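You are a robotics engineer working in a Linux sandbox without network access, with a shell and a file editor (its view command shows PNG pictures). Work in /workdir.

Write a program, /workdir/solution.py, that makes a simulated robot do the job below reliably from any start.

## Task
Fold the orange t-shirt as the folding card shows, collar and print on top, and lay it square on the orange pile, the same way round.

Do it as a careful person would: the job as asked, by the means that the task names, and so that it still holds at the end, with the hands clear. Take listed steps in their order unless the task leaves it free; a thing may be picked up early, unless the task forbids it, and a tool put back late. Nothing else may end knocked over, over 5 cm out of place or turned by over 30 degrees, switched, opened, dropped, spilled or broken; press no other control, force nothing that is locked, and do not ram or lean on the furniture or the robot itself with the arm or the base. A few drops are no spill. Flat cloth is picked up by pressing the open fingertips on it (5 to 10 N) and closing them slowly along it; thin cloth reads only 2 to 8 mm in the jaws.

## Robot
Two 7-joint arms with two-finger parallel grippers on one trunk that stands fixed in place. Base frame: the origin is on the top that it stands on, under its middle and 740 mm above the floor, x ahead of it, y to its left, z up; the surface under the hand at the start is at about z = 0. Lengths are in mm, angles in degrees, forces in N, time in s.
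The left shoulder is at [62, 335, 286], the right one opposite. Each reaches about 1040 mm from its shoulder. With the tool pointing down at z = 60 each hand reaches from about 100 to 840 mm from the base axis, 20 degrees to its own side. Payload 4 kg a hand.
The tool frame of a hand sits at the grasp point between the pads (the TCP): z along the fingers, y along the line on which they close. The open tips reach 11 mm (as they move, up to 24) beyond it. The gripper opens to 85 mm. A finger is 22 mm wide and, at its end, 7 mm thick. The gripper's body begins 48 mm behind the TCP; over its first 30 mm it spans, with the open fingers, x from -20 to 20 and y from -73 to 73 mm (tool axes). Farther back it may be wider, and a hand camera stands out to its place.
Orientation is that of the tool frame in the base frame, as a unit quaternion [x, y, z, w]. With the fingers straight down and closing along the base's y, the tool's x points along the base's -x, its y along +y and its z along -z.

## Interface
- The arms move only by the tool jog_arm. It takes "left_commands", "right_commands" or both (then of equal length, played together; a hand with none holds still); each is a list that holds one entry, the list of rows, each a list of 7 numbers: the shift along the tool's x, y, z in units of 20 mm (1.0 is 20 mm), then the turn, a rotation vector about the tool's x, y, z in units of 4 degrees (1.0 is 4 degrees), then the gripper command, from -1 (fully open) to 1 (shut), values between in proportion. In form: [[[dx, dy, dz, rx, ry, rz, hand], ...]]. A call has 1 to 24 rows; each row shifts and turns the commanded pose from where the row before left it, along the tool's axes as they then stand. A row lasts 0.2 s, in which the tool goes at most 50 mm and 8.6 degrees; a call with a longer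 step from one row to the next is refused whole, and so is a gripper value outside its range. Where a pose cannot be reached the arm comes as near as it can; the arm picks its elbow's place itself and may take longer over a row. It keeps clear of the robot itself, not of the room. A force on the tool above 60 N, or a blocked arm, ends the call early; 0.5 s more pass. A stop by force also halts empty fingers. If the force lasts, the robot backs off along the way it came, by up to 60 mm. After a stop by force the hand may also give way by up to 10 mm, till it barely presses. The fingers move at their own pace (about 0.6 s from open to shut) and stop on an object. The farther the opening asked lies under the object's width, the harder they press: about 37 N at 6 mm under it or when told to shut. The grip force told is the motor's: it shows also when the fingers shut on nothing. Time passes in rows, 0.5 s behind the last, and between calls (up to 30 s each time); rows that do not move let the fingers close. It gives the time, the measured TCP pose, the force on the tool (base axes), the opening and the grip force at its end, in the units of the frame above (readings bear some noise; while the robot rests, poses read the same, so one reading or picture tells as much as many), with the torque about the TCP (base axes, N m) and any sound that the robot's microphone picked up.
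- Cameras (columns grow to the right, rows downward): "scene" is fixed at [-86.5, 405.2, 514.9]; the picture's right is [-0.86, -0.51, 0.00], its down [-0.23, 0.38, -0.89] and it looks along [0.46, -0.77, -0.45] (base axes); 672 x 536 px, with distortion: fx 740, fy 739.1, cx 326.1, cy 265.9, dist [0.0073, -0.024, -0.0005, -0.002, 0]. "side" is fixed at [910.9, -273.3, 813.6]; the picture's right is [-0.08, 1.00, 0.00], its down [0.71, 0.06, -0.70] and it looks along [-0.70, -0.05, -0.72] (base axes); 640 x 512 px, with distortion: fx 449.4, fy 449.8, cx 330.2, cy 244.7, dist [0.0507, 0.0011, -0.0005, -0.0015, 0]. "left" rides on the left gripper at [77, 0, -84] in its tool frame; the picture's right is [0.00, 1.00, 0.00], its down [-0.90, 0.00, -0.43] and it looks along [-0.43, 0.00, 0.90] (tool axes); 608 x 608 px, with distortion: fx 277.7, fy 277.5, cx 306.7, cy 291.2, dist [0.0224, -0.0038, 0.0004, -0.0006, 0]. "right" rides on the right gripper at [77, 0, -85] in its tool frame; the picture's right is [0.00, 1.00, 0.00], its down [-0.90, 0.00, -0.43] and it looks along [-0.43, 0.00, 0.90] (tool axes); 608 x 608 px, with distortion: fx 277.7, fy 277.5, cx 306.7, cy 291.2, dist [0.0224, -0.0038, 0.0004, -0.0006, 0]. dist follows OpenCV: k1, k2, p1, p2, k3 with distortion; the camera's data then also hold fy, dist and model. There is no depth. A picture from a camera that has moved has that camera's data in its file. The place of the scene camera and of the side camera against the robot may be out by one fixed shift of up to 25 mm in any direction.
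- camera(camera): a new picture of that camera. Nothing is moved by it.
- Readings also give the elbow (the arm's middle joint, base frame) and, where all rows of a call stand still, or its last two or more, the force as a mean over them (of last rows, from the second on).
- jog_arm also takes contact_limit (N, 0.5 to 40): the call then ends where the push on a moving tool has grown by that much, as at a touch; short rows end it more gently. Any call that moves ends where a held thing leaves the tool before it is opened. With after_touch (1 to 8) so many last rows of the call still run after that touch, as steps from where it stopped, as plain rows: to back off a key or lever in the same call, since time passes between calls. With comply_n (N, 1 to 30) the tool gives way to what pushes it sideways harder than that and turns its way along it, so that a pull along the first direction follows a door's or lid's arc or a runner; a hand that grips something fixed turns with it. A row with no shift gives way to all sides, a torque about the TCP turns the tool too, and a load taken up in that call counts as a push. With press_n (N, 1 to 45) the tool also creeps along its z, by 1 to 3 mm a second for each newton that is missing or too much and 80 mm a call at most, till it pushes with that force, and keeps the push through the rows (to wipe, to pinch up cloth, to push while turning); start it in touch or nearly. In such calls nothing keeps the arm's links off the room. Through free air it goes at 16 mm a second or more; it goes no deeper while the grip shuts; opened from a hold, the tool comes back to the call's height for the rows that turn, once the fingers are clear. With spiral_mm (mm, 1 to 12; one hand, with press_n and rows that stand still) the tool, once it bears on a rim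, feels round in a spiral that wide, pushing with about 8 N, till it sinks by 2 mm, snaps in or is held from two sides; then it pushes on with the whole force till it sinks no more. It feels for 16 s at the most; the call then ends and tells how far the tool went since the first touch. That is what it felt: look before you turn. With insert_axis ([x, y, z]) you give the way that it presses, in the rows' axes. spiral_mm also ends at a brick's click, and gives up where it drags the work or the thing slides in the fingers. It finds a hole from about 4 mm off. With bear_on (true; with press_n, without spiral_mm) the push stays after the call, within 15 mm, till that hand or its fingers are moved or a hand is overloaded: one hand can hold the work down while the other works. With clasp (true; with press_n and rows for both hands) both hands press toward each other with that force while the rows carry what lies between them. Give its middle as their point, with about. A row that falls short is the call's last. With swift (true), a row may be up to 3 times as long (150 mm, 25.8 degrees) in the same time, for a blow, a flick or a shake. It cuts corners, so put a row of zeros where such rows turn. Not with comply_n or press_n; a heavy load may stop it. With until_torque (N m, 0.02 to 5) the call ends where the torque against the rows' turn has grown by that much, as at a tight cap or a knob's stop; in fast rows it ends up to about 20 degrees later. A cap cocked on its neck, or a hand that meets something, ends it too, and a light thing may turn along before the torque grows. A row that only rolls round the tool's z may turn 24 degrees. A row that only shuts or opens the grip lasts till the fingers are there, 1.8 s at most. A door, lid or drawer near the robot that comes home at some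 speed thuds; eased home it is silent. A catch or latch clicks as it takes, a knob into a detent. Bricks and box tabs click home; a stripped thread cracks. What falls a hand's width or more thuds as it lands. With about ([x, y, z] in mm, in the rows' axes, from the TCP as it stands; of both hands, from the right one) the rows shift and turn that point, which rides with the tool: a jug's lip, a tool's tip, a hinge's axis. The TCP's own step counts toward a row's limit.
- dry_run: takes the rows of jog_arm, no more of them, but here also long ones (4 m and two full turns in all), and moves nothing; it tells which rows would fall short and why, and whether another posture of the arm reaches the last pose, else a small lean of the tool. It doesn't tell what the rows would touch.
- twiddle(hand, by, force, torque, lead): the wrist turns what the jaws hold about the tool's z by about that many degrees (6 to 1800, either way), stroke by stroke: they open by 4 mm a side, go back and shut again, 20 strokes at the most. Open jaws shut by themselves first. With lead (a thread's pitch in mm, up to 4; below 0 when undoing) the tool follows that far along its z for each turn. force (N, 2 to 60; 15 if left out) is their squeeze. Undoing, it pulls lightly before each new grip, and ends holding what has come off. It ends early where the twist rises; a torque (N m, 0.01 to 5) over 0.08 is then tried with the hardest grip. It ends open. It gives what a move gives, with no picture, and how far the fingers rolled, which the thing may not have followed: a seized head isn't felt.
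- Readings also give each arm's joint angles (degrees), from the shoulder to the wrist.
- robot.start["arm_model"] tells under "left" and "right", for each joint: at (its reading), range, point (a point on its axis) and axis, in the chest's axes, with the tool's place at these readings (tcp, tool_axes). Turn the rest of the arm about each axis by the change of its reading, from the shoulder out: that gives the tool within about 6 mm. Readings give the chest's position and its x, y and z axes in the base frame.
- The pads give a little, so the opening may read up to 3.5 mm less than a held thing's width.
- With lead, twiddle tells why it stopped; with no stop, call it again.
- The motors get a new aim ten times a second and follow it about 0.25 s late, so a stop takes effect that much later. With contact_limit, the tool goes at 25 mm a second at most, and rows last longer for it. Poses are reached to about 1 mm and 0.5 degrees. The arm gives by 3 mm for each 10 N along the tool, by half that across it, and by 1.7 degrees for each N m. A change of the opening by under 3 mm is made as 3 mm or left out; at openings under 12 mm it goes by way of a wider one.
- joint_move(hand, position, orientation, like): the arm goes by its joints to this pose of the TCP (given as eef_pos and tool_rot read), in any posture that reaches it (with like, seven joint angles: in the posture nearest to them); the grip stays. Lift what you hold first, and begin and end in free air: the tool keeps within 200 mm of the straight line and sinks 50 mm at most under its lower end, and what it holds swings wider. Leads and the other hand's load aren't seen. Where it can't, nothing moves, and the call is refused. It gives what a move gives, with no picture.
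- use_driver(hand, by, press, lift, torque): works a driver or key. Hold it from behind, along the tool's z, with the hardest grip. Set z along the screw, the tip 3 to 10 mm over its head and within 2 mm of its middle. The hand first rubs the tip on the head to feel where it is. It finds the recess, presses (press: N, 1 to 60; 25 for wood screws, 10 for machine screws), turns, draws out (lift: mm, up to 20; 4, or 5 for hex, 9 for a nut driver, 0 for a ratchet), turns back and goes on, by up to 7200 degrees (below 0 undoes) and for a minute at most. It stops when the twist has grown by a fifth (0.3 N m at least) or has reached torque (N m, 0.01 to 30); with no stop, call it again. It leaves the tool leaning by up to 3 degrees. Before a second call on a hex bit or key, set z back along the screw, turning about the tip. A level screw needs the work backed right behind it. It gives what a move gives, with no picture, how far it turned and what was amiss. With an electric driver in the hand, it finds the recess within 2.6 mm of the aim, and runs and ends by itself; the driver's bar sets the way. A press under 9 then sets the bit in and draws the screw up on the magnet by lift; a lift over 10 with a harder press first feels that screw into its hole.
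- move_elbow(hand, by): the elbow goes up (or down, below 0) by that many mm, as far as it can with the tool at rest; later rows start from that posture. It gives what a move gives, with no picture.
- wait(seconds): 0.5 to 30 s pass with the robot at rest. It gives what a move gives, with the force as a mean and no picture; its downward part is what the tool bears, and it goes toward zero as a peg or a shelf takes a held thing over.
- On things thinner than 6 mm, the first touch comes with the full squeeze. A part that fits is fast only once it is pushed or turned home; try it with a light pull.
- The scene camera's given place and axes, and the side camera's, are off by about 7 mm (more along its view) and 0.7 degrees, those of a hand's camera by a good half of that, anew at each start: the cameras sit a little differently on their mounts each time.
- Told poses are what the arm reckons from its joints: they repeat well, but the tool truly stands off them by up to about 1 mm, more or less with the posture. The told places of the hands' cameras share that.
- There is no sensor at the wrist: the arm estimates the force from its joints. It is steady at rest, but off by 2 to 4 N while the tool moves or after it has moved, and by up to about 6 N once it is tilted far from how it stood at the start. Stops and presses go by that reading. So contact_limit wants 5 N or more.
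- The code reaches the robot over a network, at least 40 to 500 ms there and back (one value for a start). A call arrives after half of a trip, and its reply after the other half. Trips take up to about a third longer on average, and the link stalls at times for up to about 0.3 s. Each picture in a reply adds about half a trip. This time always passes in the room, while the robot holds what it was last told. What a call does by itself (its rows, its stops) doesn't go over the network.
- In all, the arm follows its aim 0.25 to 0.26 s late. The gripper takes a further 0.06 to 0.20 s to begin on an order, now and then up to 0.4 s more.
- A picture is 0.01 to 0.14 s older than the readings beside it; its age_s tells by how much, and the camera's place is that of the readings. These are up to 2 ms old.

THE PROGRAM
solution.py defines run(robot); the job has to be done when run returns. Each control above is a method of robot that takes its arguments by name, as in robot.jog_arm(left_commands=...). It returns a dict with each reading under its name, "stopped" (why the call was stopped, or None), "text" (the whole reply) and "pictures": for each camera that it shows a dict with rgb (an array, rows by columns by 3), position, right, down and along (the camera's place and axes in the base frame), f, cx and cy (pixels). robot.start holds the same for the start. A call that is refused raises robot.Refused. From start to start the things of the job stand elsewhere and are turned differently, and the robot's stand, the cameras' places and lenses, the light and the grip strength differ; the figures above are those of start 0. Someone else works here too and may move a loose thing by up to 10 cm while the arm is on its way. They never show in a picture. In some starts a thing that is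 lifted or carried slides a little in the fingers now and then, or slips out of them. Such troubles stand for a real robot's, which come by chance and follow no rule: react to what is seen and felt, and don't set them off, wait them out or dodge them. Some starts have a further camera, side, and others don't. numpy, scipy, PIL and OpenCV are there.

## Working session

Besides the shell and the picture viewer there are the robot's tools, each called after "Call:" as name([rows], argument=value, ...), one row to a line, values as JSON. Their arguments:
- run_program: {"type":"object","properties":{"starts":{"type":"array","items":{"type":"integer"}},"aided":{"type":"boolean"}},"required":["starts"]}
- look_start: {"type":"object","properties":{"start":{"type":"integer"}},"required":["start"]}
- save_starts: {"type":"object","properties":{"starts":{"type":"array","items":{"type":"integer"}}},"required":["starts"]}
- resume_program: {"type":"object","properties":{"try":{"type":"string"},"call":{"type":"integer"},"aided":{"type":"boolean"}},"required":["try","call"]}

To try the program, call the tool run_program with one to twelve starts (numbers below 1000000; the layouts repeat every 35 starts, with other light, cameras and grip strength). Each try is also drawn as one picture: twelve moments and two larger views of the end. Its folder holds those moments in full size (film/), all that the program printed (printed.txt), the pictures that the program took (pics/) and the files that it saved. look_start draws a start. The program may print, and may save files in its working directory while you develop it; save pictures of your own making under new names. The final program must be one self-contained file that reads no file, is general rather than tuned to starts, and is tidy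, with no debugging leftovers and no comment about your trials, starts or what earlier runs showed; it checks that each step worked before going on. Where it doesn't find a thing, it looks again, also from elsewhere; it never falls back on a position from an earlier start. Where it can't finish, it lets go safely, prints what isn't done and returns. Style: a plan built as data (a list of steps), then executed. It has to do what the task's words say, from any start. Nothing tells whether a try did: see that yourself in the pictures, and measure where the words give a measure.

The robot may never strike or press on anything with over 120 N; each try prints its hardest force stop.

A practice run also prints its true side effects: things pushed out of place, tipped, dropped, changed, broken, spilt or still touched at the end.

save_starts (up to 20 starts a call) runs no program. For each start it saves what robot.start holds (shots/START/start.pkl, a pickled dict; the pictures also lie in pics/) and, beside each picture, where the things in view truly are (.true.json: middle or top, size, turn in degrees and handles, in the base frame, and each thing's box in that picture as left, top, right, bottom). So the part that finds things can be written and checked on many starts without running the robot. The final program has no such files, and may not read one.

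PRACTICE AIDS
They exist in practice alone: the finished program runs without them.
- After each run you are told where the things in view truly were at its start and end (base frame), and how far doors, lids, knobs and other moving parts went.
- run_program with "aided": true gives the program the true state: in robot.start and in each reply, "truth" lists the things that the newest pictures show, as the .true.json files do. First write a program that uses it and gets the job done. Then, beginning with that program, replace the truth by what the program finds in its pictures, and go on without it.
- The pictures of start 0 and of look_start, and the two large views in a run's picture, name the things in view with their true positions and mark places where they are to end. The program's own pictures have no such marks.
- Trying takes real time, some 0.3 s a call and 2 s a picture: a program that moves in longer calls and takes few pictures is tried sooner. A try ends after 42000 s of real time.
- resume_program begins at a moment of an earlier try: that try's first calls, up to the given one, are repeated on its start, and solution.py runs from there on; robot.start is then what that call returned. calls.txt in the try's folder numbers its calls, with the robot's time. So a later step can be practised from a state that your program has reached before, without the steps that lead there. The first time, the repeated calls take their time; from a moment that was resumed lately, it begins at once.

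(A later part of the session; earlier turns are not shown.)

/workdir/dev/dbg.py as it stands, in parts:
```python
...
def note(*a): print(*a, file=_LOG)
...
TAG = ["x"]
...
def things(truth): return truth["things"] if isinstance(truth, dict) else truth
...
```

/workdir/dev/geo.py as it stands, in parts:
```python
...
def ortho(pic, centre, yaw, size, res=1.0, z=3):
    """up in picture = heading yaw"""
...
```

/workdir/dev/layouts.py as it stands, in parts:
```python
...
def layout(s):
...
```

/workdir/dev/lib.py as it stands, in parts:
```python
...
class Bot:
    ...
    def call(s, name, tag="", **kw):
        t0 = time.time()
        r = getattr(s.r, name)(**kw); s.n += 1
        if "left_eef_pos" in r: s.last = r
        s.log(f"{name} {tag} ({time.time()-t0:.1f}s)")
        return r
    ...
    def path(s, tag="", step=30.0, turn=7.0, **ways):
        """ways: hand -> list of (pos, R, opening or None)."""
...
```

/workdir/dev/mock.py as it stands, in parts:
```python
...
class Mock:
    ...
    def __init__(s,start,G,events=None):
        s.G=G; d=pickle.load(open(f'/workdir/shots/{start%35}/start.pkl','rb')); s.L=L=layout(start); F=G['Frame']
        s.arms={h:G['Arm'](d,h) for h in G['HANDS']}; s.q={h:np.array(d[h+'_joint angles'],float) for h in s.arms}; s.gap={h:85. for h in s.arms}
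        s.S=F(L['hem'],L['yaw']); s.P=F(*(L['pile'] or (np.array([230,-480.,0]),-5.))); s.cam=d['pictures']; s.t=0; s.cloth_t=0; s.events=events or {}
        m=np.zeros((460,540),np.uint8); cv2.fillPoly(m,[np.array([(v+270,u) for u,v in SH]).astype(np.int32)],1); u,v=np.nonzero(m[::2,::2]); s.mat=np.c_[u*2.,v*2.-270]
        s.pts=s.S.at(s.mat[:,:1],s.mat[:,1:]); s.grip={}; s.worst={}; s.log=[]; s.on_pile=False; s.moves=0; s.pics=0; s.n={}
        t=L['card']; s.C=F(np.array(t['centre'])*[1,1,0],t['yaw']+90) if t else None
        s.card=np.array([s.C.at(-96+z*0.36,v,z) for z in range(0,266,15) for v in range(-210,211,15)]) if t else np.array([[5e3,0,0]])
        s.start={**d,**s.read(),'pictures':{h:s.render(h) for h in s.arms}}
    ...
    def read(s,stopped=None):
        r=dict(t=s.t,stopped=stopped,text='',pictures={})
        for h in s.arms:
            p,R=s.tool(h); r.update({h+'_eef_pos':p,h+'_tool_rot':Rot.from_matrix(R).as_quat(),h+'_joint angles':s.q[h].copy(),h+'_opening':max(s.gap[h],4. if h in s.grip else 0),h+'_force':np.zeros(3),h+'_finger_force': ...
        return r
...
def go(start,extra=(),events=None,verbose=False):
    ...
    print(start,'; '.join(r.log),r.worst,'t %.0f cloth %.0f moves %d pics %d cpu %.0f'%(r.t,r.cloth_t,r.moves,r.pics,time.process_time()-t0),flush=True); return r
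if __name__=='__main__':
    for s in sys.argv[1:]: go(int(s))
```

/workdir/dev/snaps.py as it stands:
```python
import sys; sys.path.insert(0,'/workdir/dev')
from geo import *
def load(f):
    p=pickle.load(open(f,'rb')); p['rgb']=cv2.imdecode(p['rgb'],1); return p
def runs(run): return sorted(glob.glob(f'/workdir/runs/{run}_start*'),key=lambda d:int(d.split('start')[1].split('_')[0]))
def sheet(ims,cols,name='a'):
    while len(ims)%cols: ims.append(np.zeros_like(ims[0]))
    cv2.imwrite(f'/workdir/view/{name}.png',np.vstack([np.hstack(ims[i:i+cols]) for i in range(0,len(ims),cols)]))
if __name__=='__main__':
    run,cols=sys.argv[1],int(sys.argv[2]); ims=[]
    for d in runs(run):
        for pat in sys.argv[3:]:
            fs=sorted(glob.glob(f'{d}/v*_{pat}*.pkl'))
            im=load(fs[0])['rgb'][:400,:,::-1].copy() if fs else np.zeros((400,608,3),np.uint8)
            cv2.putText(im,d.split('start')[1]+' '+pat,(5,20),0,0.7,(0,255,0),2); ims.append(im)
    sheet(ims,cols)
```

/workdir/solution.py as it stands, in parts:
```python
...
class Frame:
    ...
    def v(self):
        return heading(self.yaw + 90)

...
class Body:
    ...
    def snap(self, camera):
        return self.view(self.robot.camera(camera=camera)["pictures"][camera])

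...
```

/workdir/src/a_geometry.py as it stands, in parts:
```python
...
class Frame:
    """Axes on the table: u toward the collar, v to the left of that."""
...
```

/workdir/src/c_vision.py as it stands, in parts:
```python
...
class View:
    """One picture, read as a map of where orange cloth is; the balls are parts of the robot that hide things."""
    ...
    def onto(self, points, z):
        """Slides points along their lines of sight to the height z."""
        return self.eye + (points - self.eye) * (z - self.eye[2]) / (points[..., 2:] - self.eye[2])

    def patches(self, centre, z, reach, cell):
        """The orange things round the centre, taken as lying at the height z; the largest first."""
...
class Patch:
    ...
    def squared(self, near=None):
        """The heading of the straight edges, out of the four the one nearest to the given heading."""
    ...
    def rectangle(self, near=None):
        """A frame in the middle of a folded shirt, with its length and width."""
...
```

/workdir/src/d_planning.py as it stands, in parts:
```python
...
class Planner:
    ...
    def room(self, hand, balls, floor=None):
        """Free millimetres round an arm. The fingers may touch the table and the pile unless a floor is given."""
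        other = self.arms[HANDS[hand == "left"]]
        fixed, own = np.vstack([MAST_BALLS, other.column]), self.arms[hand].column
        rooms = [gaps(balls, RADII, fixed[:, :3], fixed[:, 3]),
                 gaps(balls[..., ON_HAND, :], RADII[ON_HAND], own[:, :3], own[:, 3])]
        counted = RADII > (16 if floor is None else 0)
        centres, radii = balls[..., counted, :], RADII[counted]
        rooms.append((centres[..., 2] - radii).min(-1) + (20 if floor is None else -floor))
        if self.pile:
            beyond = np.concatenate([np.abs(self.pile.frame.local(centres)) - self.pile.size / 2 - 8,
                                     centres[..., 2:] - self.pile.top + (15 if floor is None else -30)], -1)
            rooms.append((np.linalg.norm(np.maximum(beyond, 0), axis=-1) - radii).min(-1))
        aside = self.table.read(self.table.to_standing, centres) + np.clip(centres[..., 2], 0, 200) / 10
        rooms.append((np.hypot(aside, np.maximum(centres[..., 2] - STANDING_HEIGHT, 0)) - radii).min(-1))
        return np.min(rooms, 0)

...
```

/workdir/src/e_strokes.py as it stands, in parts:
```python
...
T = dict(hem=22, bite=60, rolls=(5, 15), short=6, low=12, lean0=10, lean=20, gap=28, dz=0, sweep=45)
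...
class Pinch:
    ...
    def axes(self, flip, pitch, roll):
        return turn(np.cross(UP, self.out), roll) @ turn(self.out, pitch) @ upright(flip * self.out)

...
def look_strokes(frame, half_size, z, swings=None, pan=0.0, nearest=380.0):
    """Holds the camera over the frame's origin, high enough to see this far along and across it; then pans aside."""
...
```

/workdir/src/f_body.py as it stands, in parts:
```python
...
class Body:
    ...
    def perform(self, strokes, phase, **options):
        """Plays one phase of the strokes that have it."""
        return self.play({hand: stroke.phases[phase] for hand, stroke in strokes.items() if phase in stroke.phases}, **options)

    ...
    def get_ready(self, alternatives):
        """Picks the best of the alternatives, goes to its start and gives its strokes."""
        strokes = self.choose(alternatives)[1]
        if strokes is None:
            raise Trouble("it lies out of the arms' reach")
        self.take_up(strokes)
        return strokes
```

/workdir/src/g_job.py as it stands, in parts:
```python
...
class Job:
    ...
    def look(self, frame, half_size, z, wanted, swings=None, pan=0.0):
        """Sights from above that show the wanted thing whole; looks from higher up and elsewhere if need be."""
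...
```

View /workdir/view/a.png

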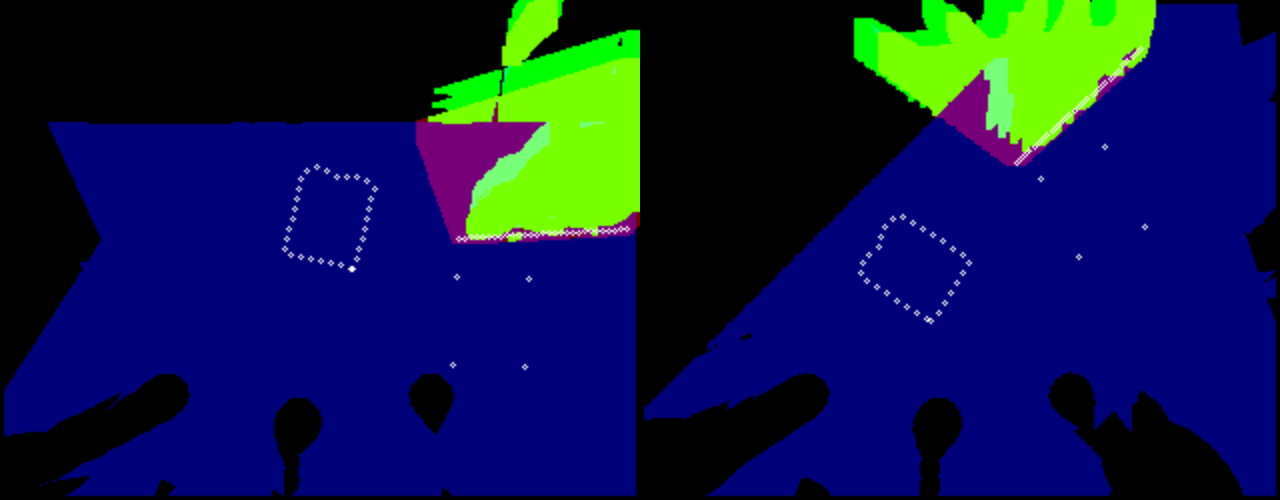

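```bash
cd /workdir && sed -i 's|np.clip(centres\[..., 2\], 0, 200) / 10|np.clip(centres[..., 2], 0, 200) / 5|' src/d_planning.py && cat > dev/build.py <<'E'
import sys,glob,pickle,os
def source(extra=()):
    s=''.join(open(f).read() for f in sorted(glob.glob('/workdir/src/*.py')))+''.join(open(f).read() for f in extra)
    if 'KEY = None' in s:
        key={tuple(pickle.load(open(f'/workdir/shots/{k}/start.pkl','rb'))['left_eef_pos']):int(k) for k in os.listdir('/workdir/shots')}
        s=s.replace('KEY = None','KEY = '+repr({tuple(map(float,k)):v for k,v in key.items()}))
    return s
if __name__=='__main__':
    open('/workdir/solution.py','w').write(source(sys.argv[1:]))
E
cat >> dev/dbg.py <<'E'
def tell(job, what):
    tr = getattr(job.body, "truth", None)
    if tr:
        for t in things(tr):
            if "neck" in t: note("  TRUTH", what, {k: v for k, v in t.items() if k not in ("name", "box")})
    note("  EST", what, job.frame and (job.frame.origin.round(1), round(job.frame.yaw, 1)), job.length, job.sides, job.planner.pile)
def outside(job):
    for cam in ("scene", "side"):
        if cam in job.body.robot.start["pictures"]: job.body.snap(cam)
E
cat > dev/x1.py <<'E'

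KEY = None
VAR = {9: {}, 1: dict(lean0=0, lean=0), 2: dict(lean=10, bite=48), 3: dict(lean0=0, lean=0, bite=48, sweep=60), 4: dict(sweep=70, lean=10), 8: dict(lean=35, sweep=60),
       12: dict(sweep=2, gap=70), 15: dict(lean=10, low=6, sweep=60), 20: dict(lean=10, low=20, dz=-6, sweep=60), 22: dict(bite=70, sweep=70), 26: dict(lean0=0, lean=-15, sweep=60), 33: dict(bite=40, hem=12, lean=30)}
def after(job, phase):
    TAG[0] = phase
    if phase in ("across", "lay"): job.body.snap("right"); outside(job)
Job.after = after
def run(robot):
    k = KEY.get(tuple(map(float, robot.start["left_eef_pos"]))); T.update(VAR.get(k, {})); note(k, T)
    job = Job(robot); b = job.body; t0 = time.time()
    try:
        for name, step, args in PLAN:
            TAG[0] = step.__name__ + "".join(map(str, args)); note("==", name, "%.0f s" % (time.time() - t0)); step(job, *args); tell(job, name)
        TAG[0] = "end"; pile = job.planner.pile
        job.look(pile.frame, pile.size / 2 + 40, pile.top + 10, lambda p: True, pan=130.0); outside(job); tell(job, "end")
    except (Trouble, robot.Refused) as e:
        note("TROUBLE", e); print("TROUBLE", e)
    note("wall", time.time() - t0)
E
export OMP_NUM_THREADS=1 OPENBLAS_NUM_THREADS=1; mkdir -p /tmp/w && cd /tmp/w && cat > /workdir/dev/mockx.py <<'E'
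import sys; sys.path.insert(0,'/workdir/dev')
from mock import *
import pickle
_r=Mock.render; Mock.render=lambda s,h:_r(s,h if h in('left','right') else 'right')
_i=Mock.__init__
def init(s,start,G,ev=None):
    _i(s,start,G,ev); s.start['left_eef_pos']=pickle.load(open(f'/workdir/shots/{start}/start.pkl','rb'))['left_eef_pos']
Mock.__init__=init
for s in sys.argv[2:]: go(int(s),['/workdir/dev/dbg.py','/workdir/dev/'+sys.argv[1]])
E
(python3 /workdir/dev/mockx.py x1.py 9 1 2 3 4 8 > /tmp/m1.txt 2>&1 & python3 /workdir/dev/mockx.py x1.py 12 15 20 22 26 33 > /tmp/m2.txt 2>&1; wait); cat /tmp/m1.txt /tmp/m2.txt
```

```text
9 fold2; fold2; fold2; laid [-23.   0.] {'arms': (7, 'joint'), 'card': (69, 'jog'), 'mast': (36, 'jog'), 'slack': (5, 'jog')} t 136 cloth 33 moves 26 pics 19 cpu 14
1 fold2; fold2; fold2; laid [-23.   0.] {'arms': (9, 'joint'), 'card': (4327, 'jog'), 'mast': (27, 'jog'), 'slack': (4, 'jog')} t 136 cloth 33 moves 28 pics 19 cpu 14
2 fold2; fold2; fold2; laid [-23.  -0.] {'arms': (8, 'joint'), 'card': (32, 'jog'), 'mast': (24, 'jog'), 'slack': (2, 'jog')} t 146 cloth 33 moves 29 pics 21 cpu 15
3 fold2; slide r 89 -20; fold2; fold2; slide r 59 -20; laid [-23.  -0.] {'arms': (7, 'joint'), 'card': (65, 'jog'), 'mast': (30, 'jog'), 'slack': (4, 'jog')} t 156 cloth 38 moves 33 pics 22 cpu 22
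4 fold2; fold2; slide r 98 20; fold2; laid [-23.  -0.] {'arms': (8, 'joint'), 'card': (110, 'jog'), 'mast': (10, 'jog'), 'slack': (8, 'joint')} t 146 cloth 35 moves 32 pics 20 cpu 18
8 fold2; fold2; fold2; laid [-22.   0.] {'arms': (7, 'joint'), 'card': (67, 'jog'), 'mast': (37, 'jog'), 'slack': (3, 'jog')} t 138 cloth 33 moves 27 pics 19 cpu 14
12 fold2; fold2; fold2; laid [-4.  0.] {'arms': (8, 'joint'), 'card': (107, 'jog'), 'mast': (29, 'jog'), 'slack': (3, 'jog')} t 132 cloth 33 moves 28 pics 19 cpu 15
TROUBLE it lies out of the arms' reach
15 fold2; fold2; slide r 106 10; fold2; slide r 60 0; laid [-22.   0.] {'arms': (7, 'joint'), 'card': (80, 'jog'), 'mast': (20, 'jog'), 'slack': (7, 'jog')} t 168 cloth 38 moves 34 pics 26 cpu 22
20 fold2; slide r 106 20; fold2; fold2; slide r 47 -10; laid [-22.   0.] {'arms': (9, 'joint'), 'card': (4312, 'jog'), 'mast': (45, 'jog'), 'slack': (2, 'jog')} t 154 cloth 38 moves 35 pics 22 cpu 22
TROUBLE it lies out of the arms' reach
22 fold2; fold2; slide r 128 10; fold2; slide r 42 -10; laid [-23.   0.] {'arms': (7, 'joint'), 'card': (84, 'jog'), 'mast': (24, 'jog'), 'slack': (7, 'joint')} t 169 cloth 38 moves 34 pics 26 cpu 22
TROUBLE it lies out of the arms' reach
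26 fold2; fold2; slide r 162 10; fold2 {'arms': (8, 'joint'), 'card': (51, 'jog'), 'mast': (27, 'jog'), 'slack': (7, 'joint')} t 131 cloth 22 moves 30 pics 16 cpu 18
33 fold2; fold2; slide r 0 10; fold2; laid [-21.  -0.] {'arms': (9, 'joint'), 'card': (4263, 'jog'), 'mast': (23, 'jog'), 'slack': (6, 'jog')} t 141 cloth 35 moves 29 pics 20 cpu 17
```

```bash
cd /workdir && python3 - <<'E'
p='dev/x1.py'; s=open(p).read()
s=s.replace('26: dict(lean0=0, lean=-15, sweep=60)','10: dict(lean0=0, lean=-15, sweep=60)')
s=s.replace('''        job.look(pile.frame, pile.size / 2 + 40, pile.top + 10, lambda p: True, pan=130.0); outside(job); tell(job, "end")''','''        st = b.get_ready([{"right": look_strokes(pile.frame, pile.size / 2 + 40, pile.top + 10, pan=130.0)}])
        b.perform(st, "look"); b.snap("right"); tell(job, "end"); TAG[0] = "endpan"; b.perform(st, "pan"); b.snap("right"); outside(job)''')
open(p,'w').write(s)
E
export OMP_NUM_THREADS=1 OPENBLAS_NUM_THREADS=1; cd /tmp/w; python3 /workdir/dev/mockx.py x1.py 10 22; cd /workdir; python3 dev/build.py dev/dbg.py dev/x1.py
```

```text
10 fold2; slide r 67 10; fold2; fold2; laid [-23.   1.] {'arms': (5, 'jog'), 'card': (27, 'joint'), 'mast': (55, 'jog'), 'slack': (4, 'jog')} t 147 cloth 35 moves 32 pics 20 cpu 20
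22 fold2; fold2; slide r 128 10; fold2; slide r 42 -10; laid [-23.   0.] {'arms': (7, 'joint'), 'card': (84, 'jog'), 'mast': (24, 'jog'), 'slack': (7, 'joint')} t 163 cloth 38 moves 32 pics 22 cpu 20
```

Call:
run_program(starts=[9,1,2,3,4,8,12,15,20,22,10,33], aided=true)

```text
start 9: the program ran to its end; ended at 194 s after 76 calls; force stops 0; side effects: none; picture: runs/012_start9/film.png
truly, at the start (base frame, mm): orange t-shirt middle [432.0, 35.0, 2.0], its own corners (two of the hem, then the upper outer ends) [[193.0, -121.0, 2.0], [209.0, 212.0, 2.0], [559.0, 281.0, 3.0], [535.0, -223.0, 3.0]], the middle of its top edge [635.0, 25.0, 2.0], 100% lying open; folded orange t-shirt middle [295.0, -418.0, 52.0], turned -102.0 degrees; folded orange t-shirt middle [300.0, -421.0, 31.0], turned -101.0 degrees; tissue carton middle [680.0, 470.0, 40.0], turned -95.0 degrees; folded orange t-shirt middle [293.0, -424.0, 10.0], turned -104.0 degrees
truly, at the end (base frame, mm): orange t-shirt middle [278.0, -414.0, 80.0], its own corners (two of the hem, then the upper outer ends) [[372.0, -429.0, 87.0], [342.0, -435.0, 94.0], [322.0, -375.0, 72.0], [280.0, -462.0, 83.0]], the middle of its top edge [334.0, -423.0, 76.0], 25% lying open; folding card middle [596.0, -557.0, 133.0], turned -92.0 degrees; folded orange t-shirt middle [295.0, -418.0, 52.0], turned -102.0 degrees; folded orange t-shirt middle [300.0, -421.0, 31.0], turned -101.0 degrees; folded orange t-shirt middle [293.0, -424.0, 10.0], turned -104.0 degrees

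start 1: the program ran to its end; ended at 212 s after 77 calls; force stops 0; side effects: none; picture: runs/012_start1/film.png
truly, at the start (base frame, mm): orange t-shirt middle [384.0, 25.0, 2.0], its own corners (two of the hem, then the upper outer ends) [[170.0, -164.0, 2.0], [137.0, 168.0, 2.0], [474.0, 287.0, 3.0], [523.0, -215.0, 3.0]], the middle of its top edge [586.0, 44.0, 2.0], 100% lying open; folded orange t-shirt middle [357.0, -449.0, 52.0], turned -118.0 degrees; folded orange t-shirt middle [362.0, -443.0, 31.0], turned -117.0 degrees; folded orange t-shirt middle [354.0, -446.0, 10.0], turned -119.0 degrees
truly, at the end (base frame, mm): orange t-shirt middle [317.0, -355.0, 47.0], its own corners (two of the hem, then the upper outer ends) [[361.0, -473.0, 83.0], [385.0, -492.0, 80.0], [365.0, -289.0, 23.0], [236.0, -289.0, 10.0]], the middle of its top edge [306.0, -210.0, 7.0], 33% lying open; folding card middle [642.0, -534.0, 133.0], turned -88.0 degrees; folded orange t-shirt middle [357.0, -449.0, 52.0], turned -118.0 degrees; folded orange t-shirt middle [362.0, -443.0, 31.0], turned -117.0 degrees; folded orange t-shirt middle [354.0, -446.0, 10.0], turned -119.0 degrees

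start 2: the program ran to its end; ended at 235 s after 84 calls; force stops 0; side effects: none; picture: runs/012_start2/film.png
truly, at the start (base frame, mm): orange t-shirt middle [364.0, -50.0, 2.0], its own corners (two of the hem, then the upper outer ends) [[112.0, -183.0, 2.0], [157.0, 146.0, 2.0], [512.0, 184.0, 3.0], [444.0, -316.0, 3.0]], the middle of its top edge [565.0, -77.0, 2.0], 100% lying open; tissue carton middle [630.0, 370.0, 40.0], turned -95.0 degrees; folding card middle [554.0, -590.0, 133.0], turned -93.0 degrees; folded orange t-shirt middle [160.0, -528.0, 52.0], turned -97.0 degrees; folded orange t-shirt middle [166.0, -529.0, 31.0], turned -96.0 degrees
truly, at the end (base frame, mm): orange t-shirt middle [162.0, -441.0, 53.0], its own corners (two of the hem, then the upper outer ends) [[128.0, -542.0, 93.0], [150.0, -534.0, 74.0], [215.0, -425.0, 17.0], [159.0, -346.0, 9.0]], the middle of its top edge [254.0, -348.0, 5.0], 25% lying open; folded orange t-shirt middle [160.0, -528.0, 52.0], turned -97.0 degrees; folded orange t-shirt middle [166.0, -529.0, 31.0], turned -96.0 degrees; folded orange t-shirt middle [160.0, -536.0, 10.0], turned -99.0 degrees

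start 3: the program ran to its end; ended at 265 s after 92 calls; force stops 0; side effects: none; picture: runs/012_start3/film.png
truly, at the start (base frame, mm): orange t-shirt middle [339.0, 24.0, 2.0], its own corners (two of the hem, then the upper outer ends) [[262.0, -250.0, 2.0], [54.0, 10.0, 2.0], [272.0, 293.0, 3.0], [586.0, -101.0, 3.0]], the middle of its top edge [498.0, 151.0, 2.0], 100% lying open; folded orange t-shirt middle [528.0, -450.0, 52.0], turned -73.0 degrees; folded orange t-shirt middle [527.0, -442.0, 31.0], turned -72.0 degrees; folded orange t-shirt middle [524.0, -450.0, 10.0], turned -75.0 degrees; folding card middle [866.0, -286.0, 133.0], turned -40.0 degrees
truly, at the end (base frame, mm): orange t-shirt middle [511.0, -456.0, 84.0], its own corners (two of the hem, then the upper outer ends) [[596.0, -389.0, 81.0], [606.0, -463.0, 76.0], [514.0, -404.0, 80.0], [539.0, -507.0, 82.0]], the middle of its top edge [578.0, -416.0, 70.0], 22% lying open; tissue carton middle [184.0, 495.0, 40.0], turned -50.0 degrees; folded orange t-shirt middle [528.0, -450.0, 52.0], turned -73.0 degrees; folded orange t-shirt middle [527.0, -442.0, 31.0], turned -72.0 degrees; folded orange t-shirt middle [524.0, -450.0, 10.0], turned -75.0 degrees

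start 4: the program ran to its end; ended at 237 s after 86 calls; force stops 0; side effects: none; picture: runs/012_start4/film.png
truly, at the start (base frame, mm): orange t-shirt middle [270.0, -91.0, 2.0], its own corners (two of the hem, then the upper outer ends) [[228.0, -373.0, 2.0], [-11.0, -141.0, 2.0], [169.0, 167.0, 3.0], [530.0, -185.0, 3.0]], the middle of its top edge [411.0, 54.0, 2.0], 100% lying open; folded orange t-shirt middle [396.0, -445.0, 52.0], turned -50.0 degrees; folded orange t-shirt middle [399.0, -441.0, 31.0], turned -49.0 degrees; folded orange t-shirt middle [400.0, -451.0, 10.0], turned -52.0 degrees; folding card middle [872.0, -356.0, 133.0], turned -42.0 degrees
truly, at the end (base frame, mm): orange t-shirt middle [380.0, -461.0, 83.0], its own corners (two of the hem, then the upper outer ends) [[438.0, -350.0, 75.0], [491.0, -392.0, 78.0], [346.0, -408.0, 82.0], [410.0, -494.0, 97.0]], the middle of its top edge [441.0, -416.0, 86.0], 23% lying open; tissue carton middle [184.0, 424.0, 40.0], turned -50.0 degrees; folded orange t-shirt middle [396.0, -445.0, 52.0], turned -50.0 degrees; folded orange t-shirt middle [399.0, -441.0, 31.0], turned -49.0 degrees; folded orange t-shirt middle [400.0, -451.0, 10.0], turned -52.0 degrees; folding card middle [872.0, -356.0, 133.0], turned -42.0 degrees

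start 8: the program ran to its end; ended at 216 s after 77 calls; force stops 0; side effects: none; picture: runs/012_start8/film.png
truly, at the start (base frame, mm): orange t-shirt middle [380.0, -46.0, 2.0], its own corners (two of the hem, then the upper outer ends) [[119.0, -162.0, 2.0], [187.0, 164.0, 2.0], [544.0, 177.0, 3.0], [441.0, -317.0, 3.0]], the middle of its top edge [579.0, -87.0, 2.0], 100% lying open; folded orange t-shirt middle [188.0, -517.0, 52.0], turned -97.0 degrees; folding card middle [577.0, -629.0, 133.0], turned -87.0 degrees; folded orange t-shirt middle [193.0, -517.0, 31.0], turned -96.0 degrees; folded orange t-shirt middle [187.0, -524.0, 10.0], turned -98.0 degrees
truly, at the end (base frame, mm): orange t-shirt middle [156.0, -522.0, 85.0], its own corners (two of the hem, then the upper outer ends) [[253.0, -487.0, 80.0], [249.0, -543.0, 78.0], [171.0, -464.0, 88.0], [169.0, -573.0, 77.0]], the middle of its top edge [231.0, -523.0, 79.0], 22% lying open; folded orange t-shirt middle [188.0, -517.0, 52.0], turned -97.0 degrees; folded orange t-shirt middle [193.0, -517.0, 31.0], turned -96.0 degrees; folded orange t-shirt middle [187.0, -524.0, 10.0], turned -98.0 degrees

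start 12: the program ran to its end; ended at 209 s after 78 calls; force stops 0; side effects: none; picture: runs/012_start12/film.png
truly, at the start (base frame, mm): orange t-shirt middle [390.0, 6.0, 2.0], its own corners (two of the hem, then the upper outer ends) [[169.0, -174.0, 2.0], [149.0, 158.0, 2.0], [488.0, 265.0, 3.0], [520.0, -238.0, 3.0]], the middle of its top edge [593.0, 19.0, 2.0], 100% lying open; folded orange t-shirt middle [292.0, -399.0, 52.0], turned -82.0 degrees; folded orange t-shirt middle [299.0, -388.0, 31.0], turned -81.0 degrees; folded orange t-shirt middle [294.0, -395.0, 10.0], turned -83.0 degrees; folding card middle [633.0, -591.0, 133.0], turned -96.0 degrees
truly, at the end (base frame, mm): orange t-shirt middle [260.0, -405.0, 87.0], its own corners (two of the hem, then the upper outer ends) [[342.0, -364.0, 87.0], [314.0, -397.0, 84.0], [267.0, -354.0, 89.0], [272.0, -457.0, 91.0]], the middle of its top edge [329.0, -388.0, 80.0], 20% lying open; folded orange t-shirt middle [292.0, -399.0, 52.0], turned -82.0 degrees; folded orange t-shirt middle [299.0, -388.0, 31.0], turned -81.0 degrees; folded orange t-shirt middle [294.0, -395.0, 10.0], turned -83.0 degrees

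start 15: the program ran to its end; ended at 252 s after 91 calls; force stops 0; side effects: none; picture: runs/012_start15/film.png
truly, at the start (base frame, mm): orange t-shirt middle [380.0, 92.0, 2.0], its own corners (two of the hem, then the upper outer ends) [[130.0, -44.0, 2.0], [171.0, 286.0, 2.0], [525.0, 328.0, 3.0], [463.0, -172.0, 3.0]], the middle of its top edge [581.0, 67.0, 2.0], 100% lying open; folded orange t-shirt middle [267.0, -327.0, 52.0], turned -95.0 degrees; folded orange t-shirt middle [273.0, -325.0, 31.0], turned -94.0 degrees; folded orange t-shirt middle [266.0, -333.0, 10.0], turned -96.0 degrees; tissue carton middle [680.0, 520.0, 40.0], turned -95.0 degrees; folding card middle [620.0, -456.0, 133.0], turned -85.0 degrees
truly, at the end (base frame, mm): orange t-shirt middle [250.0, -326.0, 81.0], its own corners (two of the hem, then the upper outer ends) [[350.0, -278.0, 74.0], [346.0, -368.0, 75.0], [265.0, -274.0, 73.0], [261.0, -386.0, 81.0]], the middle of its top edge [359.0, -325.0, 71.0], 23% lying open; folded orange t-shirt middle [267.0, -327.0, 52.0], turned -95.0 degrees; folded orange t-shirt middle [273.0, -325.0, 31.0], turned -94.0 degrees; folded orange t-shirt middle [266.0, -333.0, 10.0], turned -96.0 degrees

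start 20: the program ran to its end; ended at 226 s after 84 calls; force stops 0; side effects: none; picture: runs/012_start20/film.png
truly, at the start (base frame, mm): orange t-shirt middle [328.0, -106.0, 2.0], its own corners (two of the hem, then the upper outer ends) [[206.0, -364.0, 2.0], [45.0, -73.0, 2.0], [306.0, 171.0, 3.0], [551.0, -271.0, 3.0]], the middle of its top edge [505.0, -7.0, 2.0], 100% lying open; folded orange t-shirt middle [519.0, -477.0, 52.0], turned -25.0 degrees; folded orange t-shirt middle [518.0, -470.0, 31.0], turned -24.0 degrees; folded orange t-shirt middle [520.0, -476.0, 10.0], turned -27.0 degrees; tissue carton middle [254.0, 424.0, 40.0], turned -50.0 degrees
truly, at the end (base frame, mm): orange t-shirt middle [512.0, -502.0, 82.0], its own corners (two of the hem, then the upper outer ends) [[535.0, -456.0, 82.0], [552.0, -414.0, 72.0], [451.0, -485.0, 87.0], [561.0, -511.0, 81.0]], the middle of its top edge [530.0, -448.0, 78.0], 23% lying open; tissue carton middle [254.0, 424.0, 40.0], turned -50.0 degrees; folded orange t-shirt middle [519.0, -477.0, 52.0], turned -25.0 degrees; folded orange t-shirt middle [518.0, -470.0, 31.0], turned -24.0 degrees; folded orange t-shirt middle [520.0, -476.0, 10.0], turned -27.0 degrees

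start 22: the program ran to its end; ended at 232 s after 84 calls; force stops 0; side effects: none; picture: runs/012_start22/film.png
truly, at the start (base frame, mm): orange t-shirt middle [349.0, 75.0, 2.0], its own corners (two of the hem, then the upper outer ends) [[97.0, -58.0, 2.0], [143.0, 272.0, 2.0], [498.0, 309.0, 3.0], [428.0, -191.0, 3.0]], the middle of its top edge [550.0, 47.0, 2.0], 100% lying open; folded orange t-shirt middle [264.0, -324.0, 52.0], turned -70.0 degrees; folded orange t-shirt middle [267.0, -319.0, 31.0], turned -69.0 degrees; folded orange t-shirt middle [265.0, -324.0, 10.0], turned -72.0 degrees; folding card middle [599.0, -470.0, 133.0], turned -91.0 degrees; tissue carton middle [680.0, 520.0, 40.0], turned -95.0 degrees
truly, at the end (base frame, mm): orange t-shirt middle [249.0, -328.0, 79.0], its own corners (two of the hem, then the upper outer ends) [[343.0, -256.0, 76.0], [348.0, -335.0, 87.0], [264.0, -273.0, 71.0], [275.0, -375.0, 76.0]], the middle of its top edge [322.0, -303.0, 68.0], 25% lying open; folded orange t-shirt middle [264.0, -324.0, 52.0], turned -70.0 degrees; folded orange t-shirt middle [267.0, -319.0, 31.0], turned -69.0 degrees; folded orange t-shirt middle [265.0, -324.0, 10.0], turned -72.0 degrees; folding card middle [599.0, -470.0, 133.0], turned -91.0 degrees

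start 10: the program ran to its end; ended at 210 s after 85 calls; force stops 0; side effects: none; picture: runs/012_start10/film.png
truly, at the start (base frame, mm): orange t-shirt middle [352.0, 28.0, 2.0], its own corners (two of the hem, then the upper outer ends) [[313.0, -255.0, 2.0], [71.0, -26.0, 2.0], [247.0, 285.0, 3.0], [613.0, -62.0, 3.0]], the middle of its top edge [491.0, 175.0, 2.0], 100% lying open; folded orange t-shirt middle [479.0, -467.0, 52.0], turned -32.0 degrees; folded orange t-shirt middle [476.0, -456.0, 31.0], turned -31.0 degrees; folded orange t-shirt middle [478.0, -463.0, 10.0], turned -34.0 degrees; folding card middle [843.0, -267.0, 133.0], turned -45.0 degrees
truly, at the end (base frame, mm): orange t-shirt middle [480.0, -463.0, 79.0], its own corners (two of the hem, then the upper outer ends) [[504.0, -360.0, 77.0], [553.0, -376.0, 85.0], [423.0, -416.0, 79.0], [535.0, -476.0, 93.0]], the middle of its top edge [532.0, -370.0, 80.0], 23% lying open; tissue carton middle [184.0, 495.0, 40.0], turned -50.0 degrees; folded orange t-shirt middle [479.0, -467.0, 52.0], turned -32.0 degrees; folded orange t-shirt middle [476.0, -456.0, 31.0], turned -31.0 degrees; folded orange t-shirt middle [478.0, -463.0, 10.0], turned -34.0 degrees

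start 33: the program ran to its end; ended at 212 s after 83 calls; force stops 0; side effects: none; picture: runs/012_start33/film.png
truly, at the start (base frame, mm): orange t-shirt middle [419.0, -25.0, 2.0], its own corners (two of the hem, then the upper outer ends) [[150.0, -119.0, 2.0], [244.0, 200.0, 2.0], [600.0, 185.0, 3.0], [458.0, -299.0, 3.0]], the middle of its top edge [613.0, -82.0, 2.0], 100% lying open; folded orange t-shirt middle [272.0, -437.0, 52.0], turned -115.0 degrees; folded orange t-shirt middle [277.0, -432.0, 31.0], turned -114.0 degrees; folded orange t-shirt middle [269.0, -433.0, 10.0], turned -116.0 degrees
truly, at the end (base frame, mm): orange t-shirt middle [250.0, -346.0, 50.0], its own corners (two of the hem, then the upper outer ends) [[253.0, -364.0, 118.0], [256.0, -425.0, 138.0], [309.0, -306.0, 16.0], [191.0, -267.0, 10.0]], the middle of its top edge [273.0, -200.0, 2.0], 33% lying open; folded orange t-shirt middle [272.0, -437.0, 52.0], turned -115.0 degrees; folded orange t-shirt middle [277.0, -432.0, 31.0], turned -114.0 degrees; folded orange t-shirt middle [269.0, -433.0, 10.0], turned -116.0 degrees
```

```bash
cd /workdir; grep -h wall runs/012*/log.txt | tr '\n' ' '; ls runs/012_start9; cat > dev/tops2.py <<'E'
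import sys; sys.path.insert(0,'/workdir/dev')
from layouts import *
from snaps import *
import build; exec(build.source())
# usage: run cols patterns(last match; name#k = k-th) : ortho views round the pile
run,cols=sys.argv[1],int(sys.argv[2]); ims=[]
for d in runs(run):
    s=int(d.split('start')[1].split('_')[0]); L=layout(s); P=Frame(*L['pile'])
    for pat in sys.argv[3:]:
        pat,*k=pat.split('#'); fs=sorted(glob.glob(f'{d}/v*_{pat}_right.pkl'))
        try: im=ortho(load(fs[int(k[0]) if k else -1]),P.origin,P.yaw,(340,300),0.9,78)[...,::-1].copy()
        except IndexError: im=np.zeros((377,333,3),np.uint8)
        im=(255*(im/255.)**0.8).astype(np.uint8)
        h,w=im.shape[:2]; cv2.rectangle(im,(int(w/2-94.5/.9),int(h/2-114.5/.9)),(int(w/2+94.5/.9),int(h/2+114.5/.9)),(255,255,0),1)
        cv2.putText(im,f'{s} {pat}',(5,20),0,0.6,(0,200,0),2); ims.append(im)
sheet(ims,cols)
E
python3 dev/tops2.py 012 4 end
```

```text
wall 1857.6472029685974 wall 1955.303846359253 wall 1881.1350898742676 wall 2251.7228932380676 wall 1922.1942875385284 wall 2019.0887024402618 wall 2061.250042438507 wall 2309.731903076172 wall 1833.6071436405182 wall 2125.445903301239 wall 1925.573133945465 wall 1762.100622177124 calls.txt
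film
film.png
log.txt
pics
printed.txt
solution.py
v003_find_things_right.pkl
v005_measure_shirt_right.pkl
v007_measure_shirt_right.pkl
v009_measure_shirt_right.pkl
v011_measure_shirt_right.pkl
v013_measure_pile_right.pkl
v015_measure_pile_right.pkl
v017_fold_side-1_right.pkl
v027_fold_side-1_right.pkl
v029_fold_side1_right.pkl
v039_fold_side1_right.pkl
v050_fold_hem_right.pkl
v052_fold_hem_right.pkl
v054_turn_onto_pile_right.pkl
v056_turn_onto_pile_right.pkl
v062_across_right.pkl
v063_across_scene.pkl
v064_across_side.pkl
v066_lay_right.pkl
v067_lay_scene.pkl
v068_lay_side.pkl
v072_end_right.pkl
v074_endpan_right.pkl
v075_endpan_scene.pkl
v076_endpan_side.pkl
```

View /workdir/view/a.png

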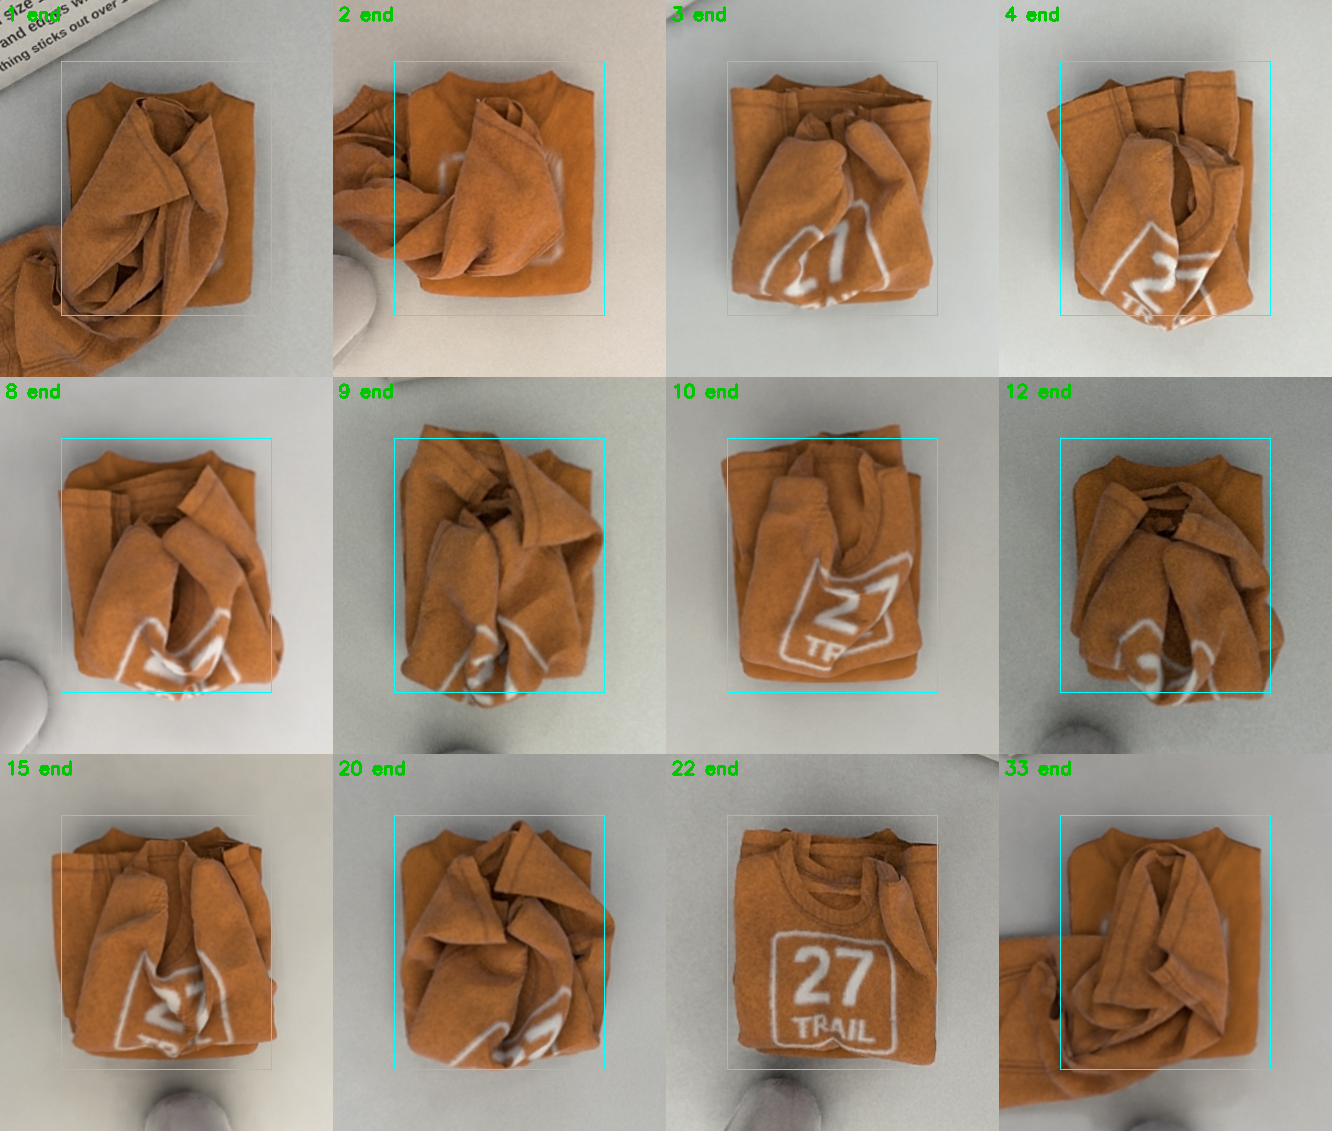

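```bash
cd /workdir && cat > dev/stage.py <<'E'
import sys; sys.path.insert(0,'/workdir/dev')
from layouts import *
from snaps import *
import build; exec(build.source())
# usage: run cols h w res patterns : ortho views round the plain shirt
run,cols,H,W,res=sys.argv[1],int(sys.argv[2]),int(sys.argv[3]),int(sys.argv[4]),float(sys.argv[5]); ims=[]
for d in runs(run):
    s=int(d.split('start')[1].split('_')[0]); L=layout(s); S=Frame(L['hem'],L['yaw'])
    for pat in sys.argv[6:]:
        pat,*k=pat.split('#'); fs=sorted(glob.glob(f'{d}/v*_{pat}_right.pkl'))
        try:
            p=load(fs[int(k[0]) if k else -1]); v=View(p,p['balls']); c=v.onto(v.eye+100*(v.axes[2]-.33*v.axes[1]),0)
            q=min([q for q in v.patches(c,8,400,2.5) if not q.printed],key=lambda q:np.linalg.norm(q.centre-c))
            im=ortho(p,q.centre,q.squared(S.yaw),(H,W),res,8)[...,::-1].copy()
        except (IndexError,ValueError): im=np.zeros((int(H/res),int(W/res),3),np.uint8)
        im=(255*(im/255.)**0.8).astype(np.uint8)
        cv2.putText(im,f'{s} {pat}',(5,20),0,0.6,(0,200,0),2); ims.append(im)
sheet(ims,cols)
E
python3 dev/stage.py 012 4 300 280 0.8 turn_onto_pile; cp view/a.png view/b.png; python3 dev/stage.py 012 6 500 260 1.0 fold_side1;  cp view/a.png view/c.png
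```

```text
(no output)
```

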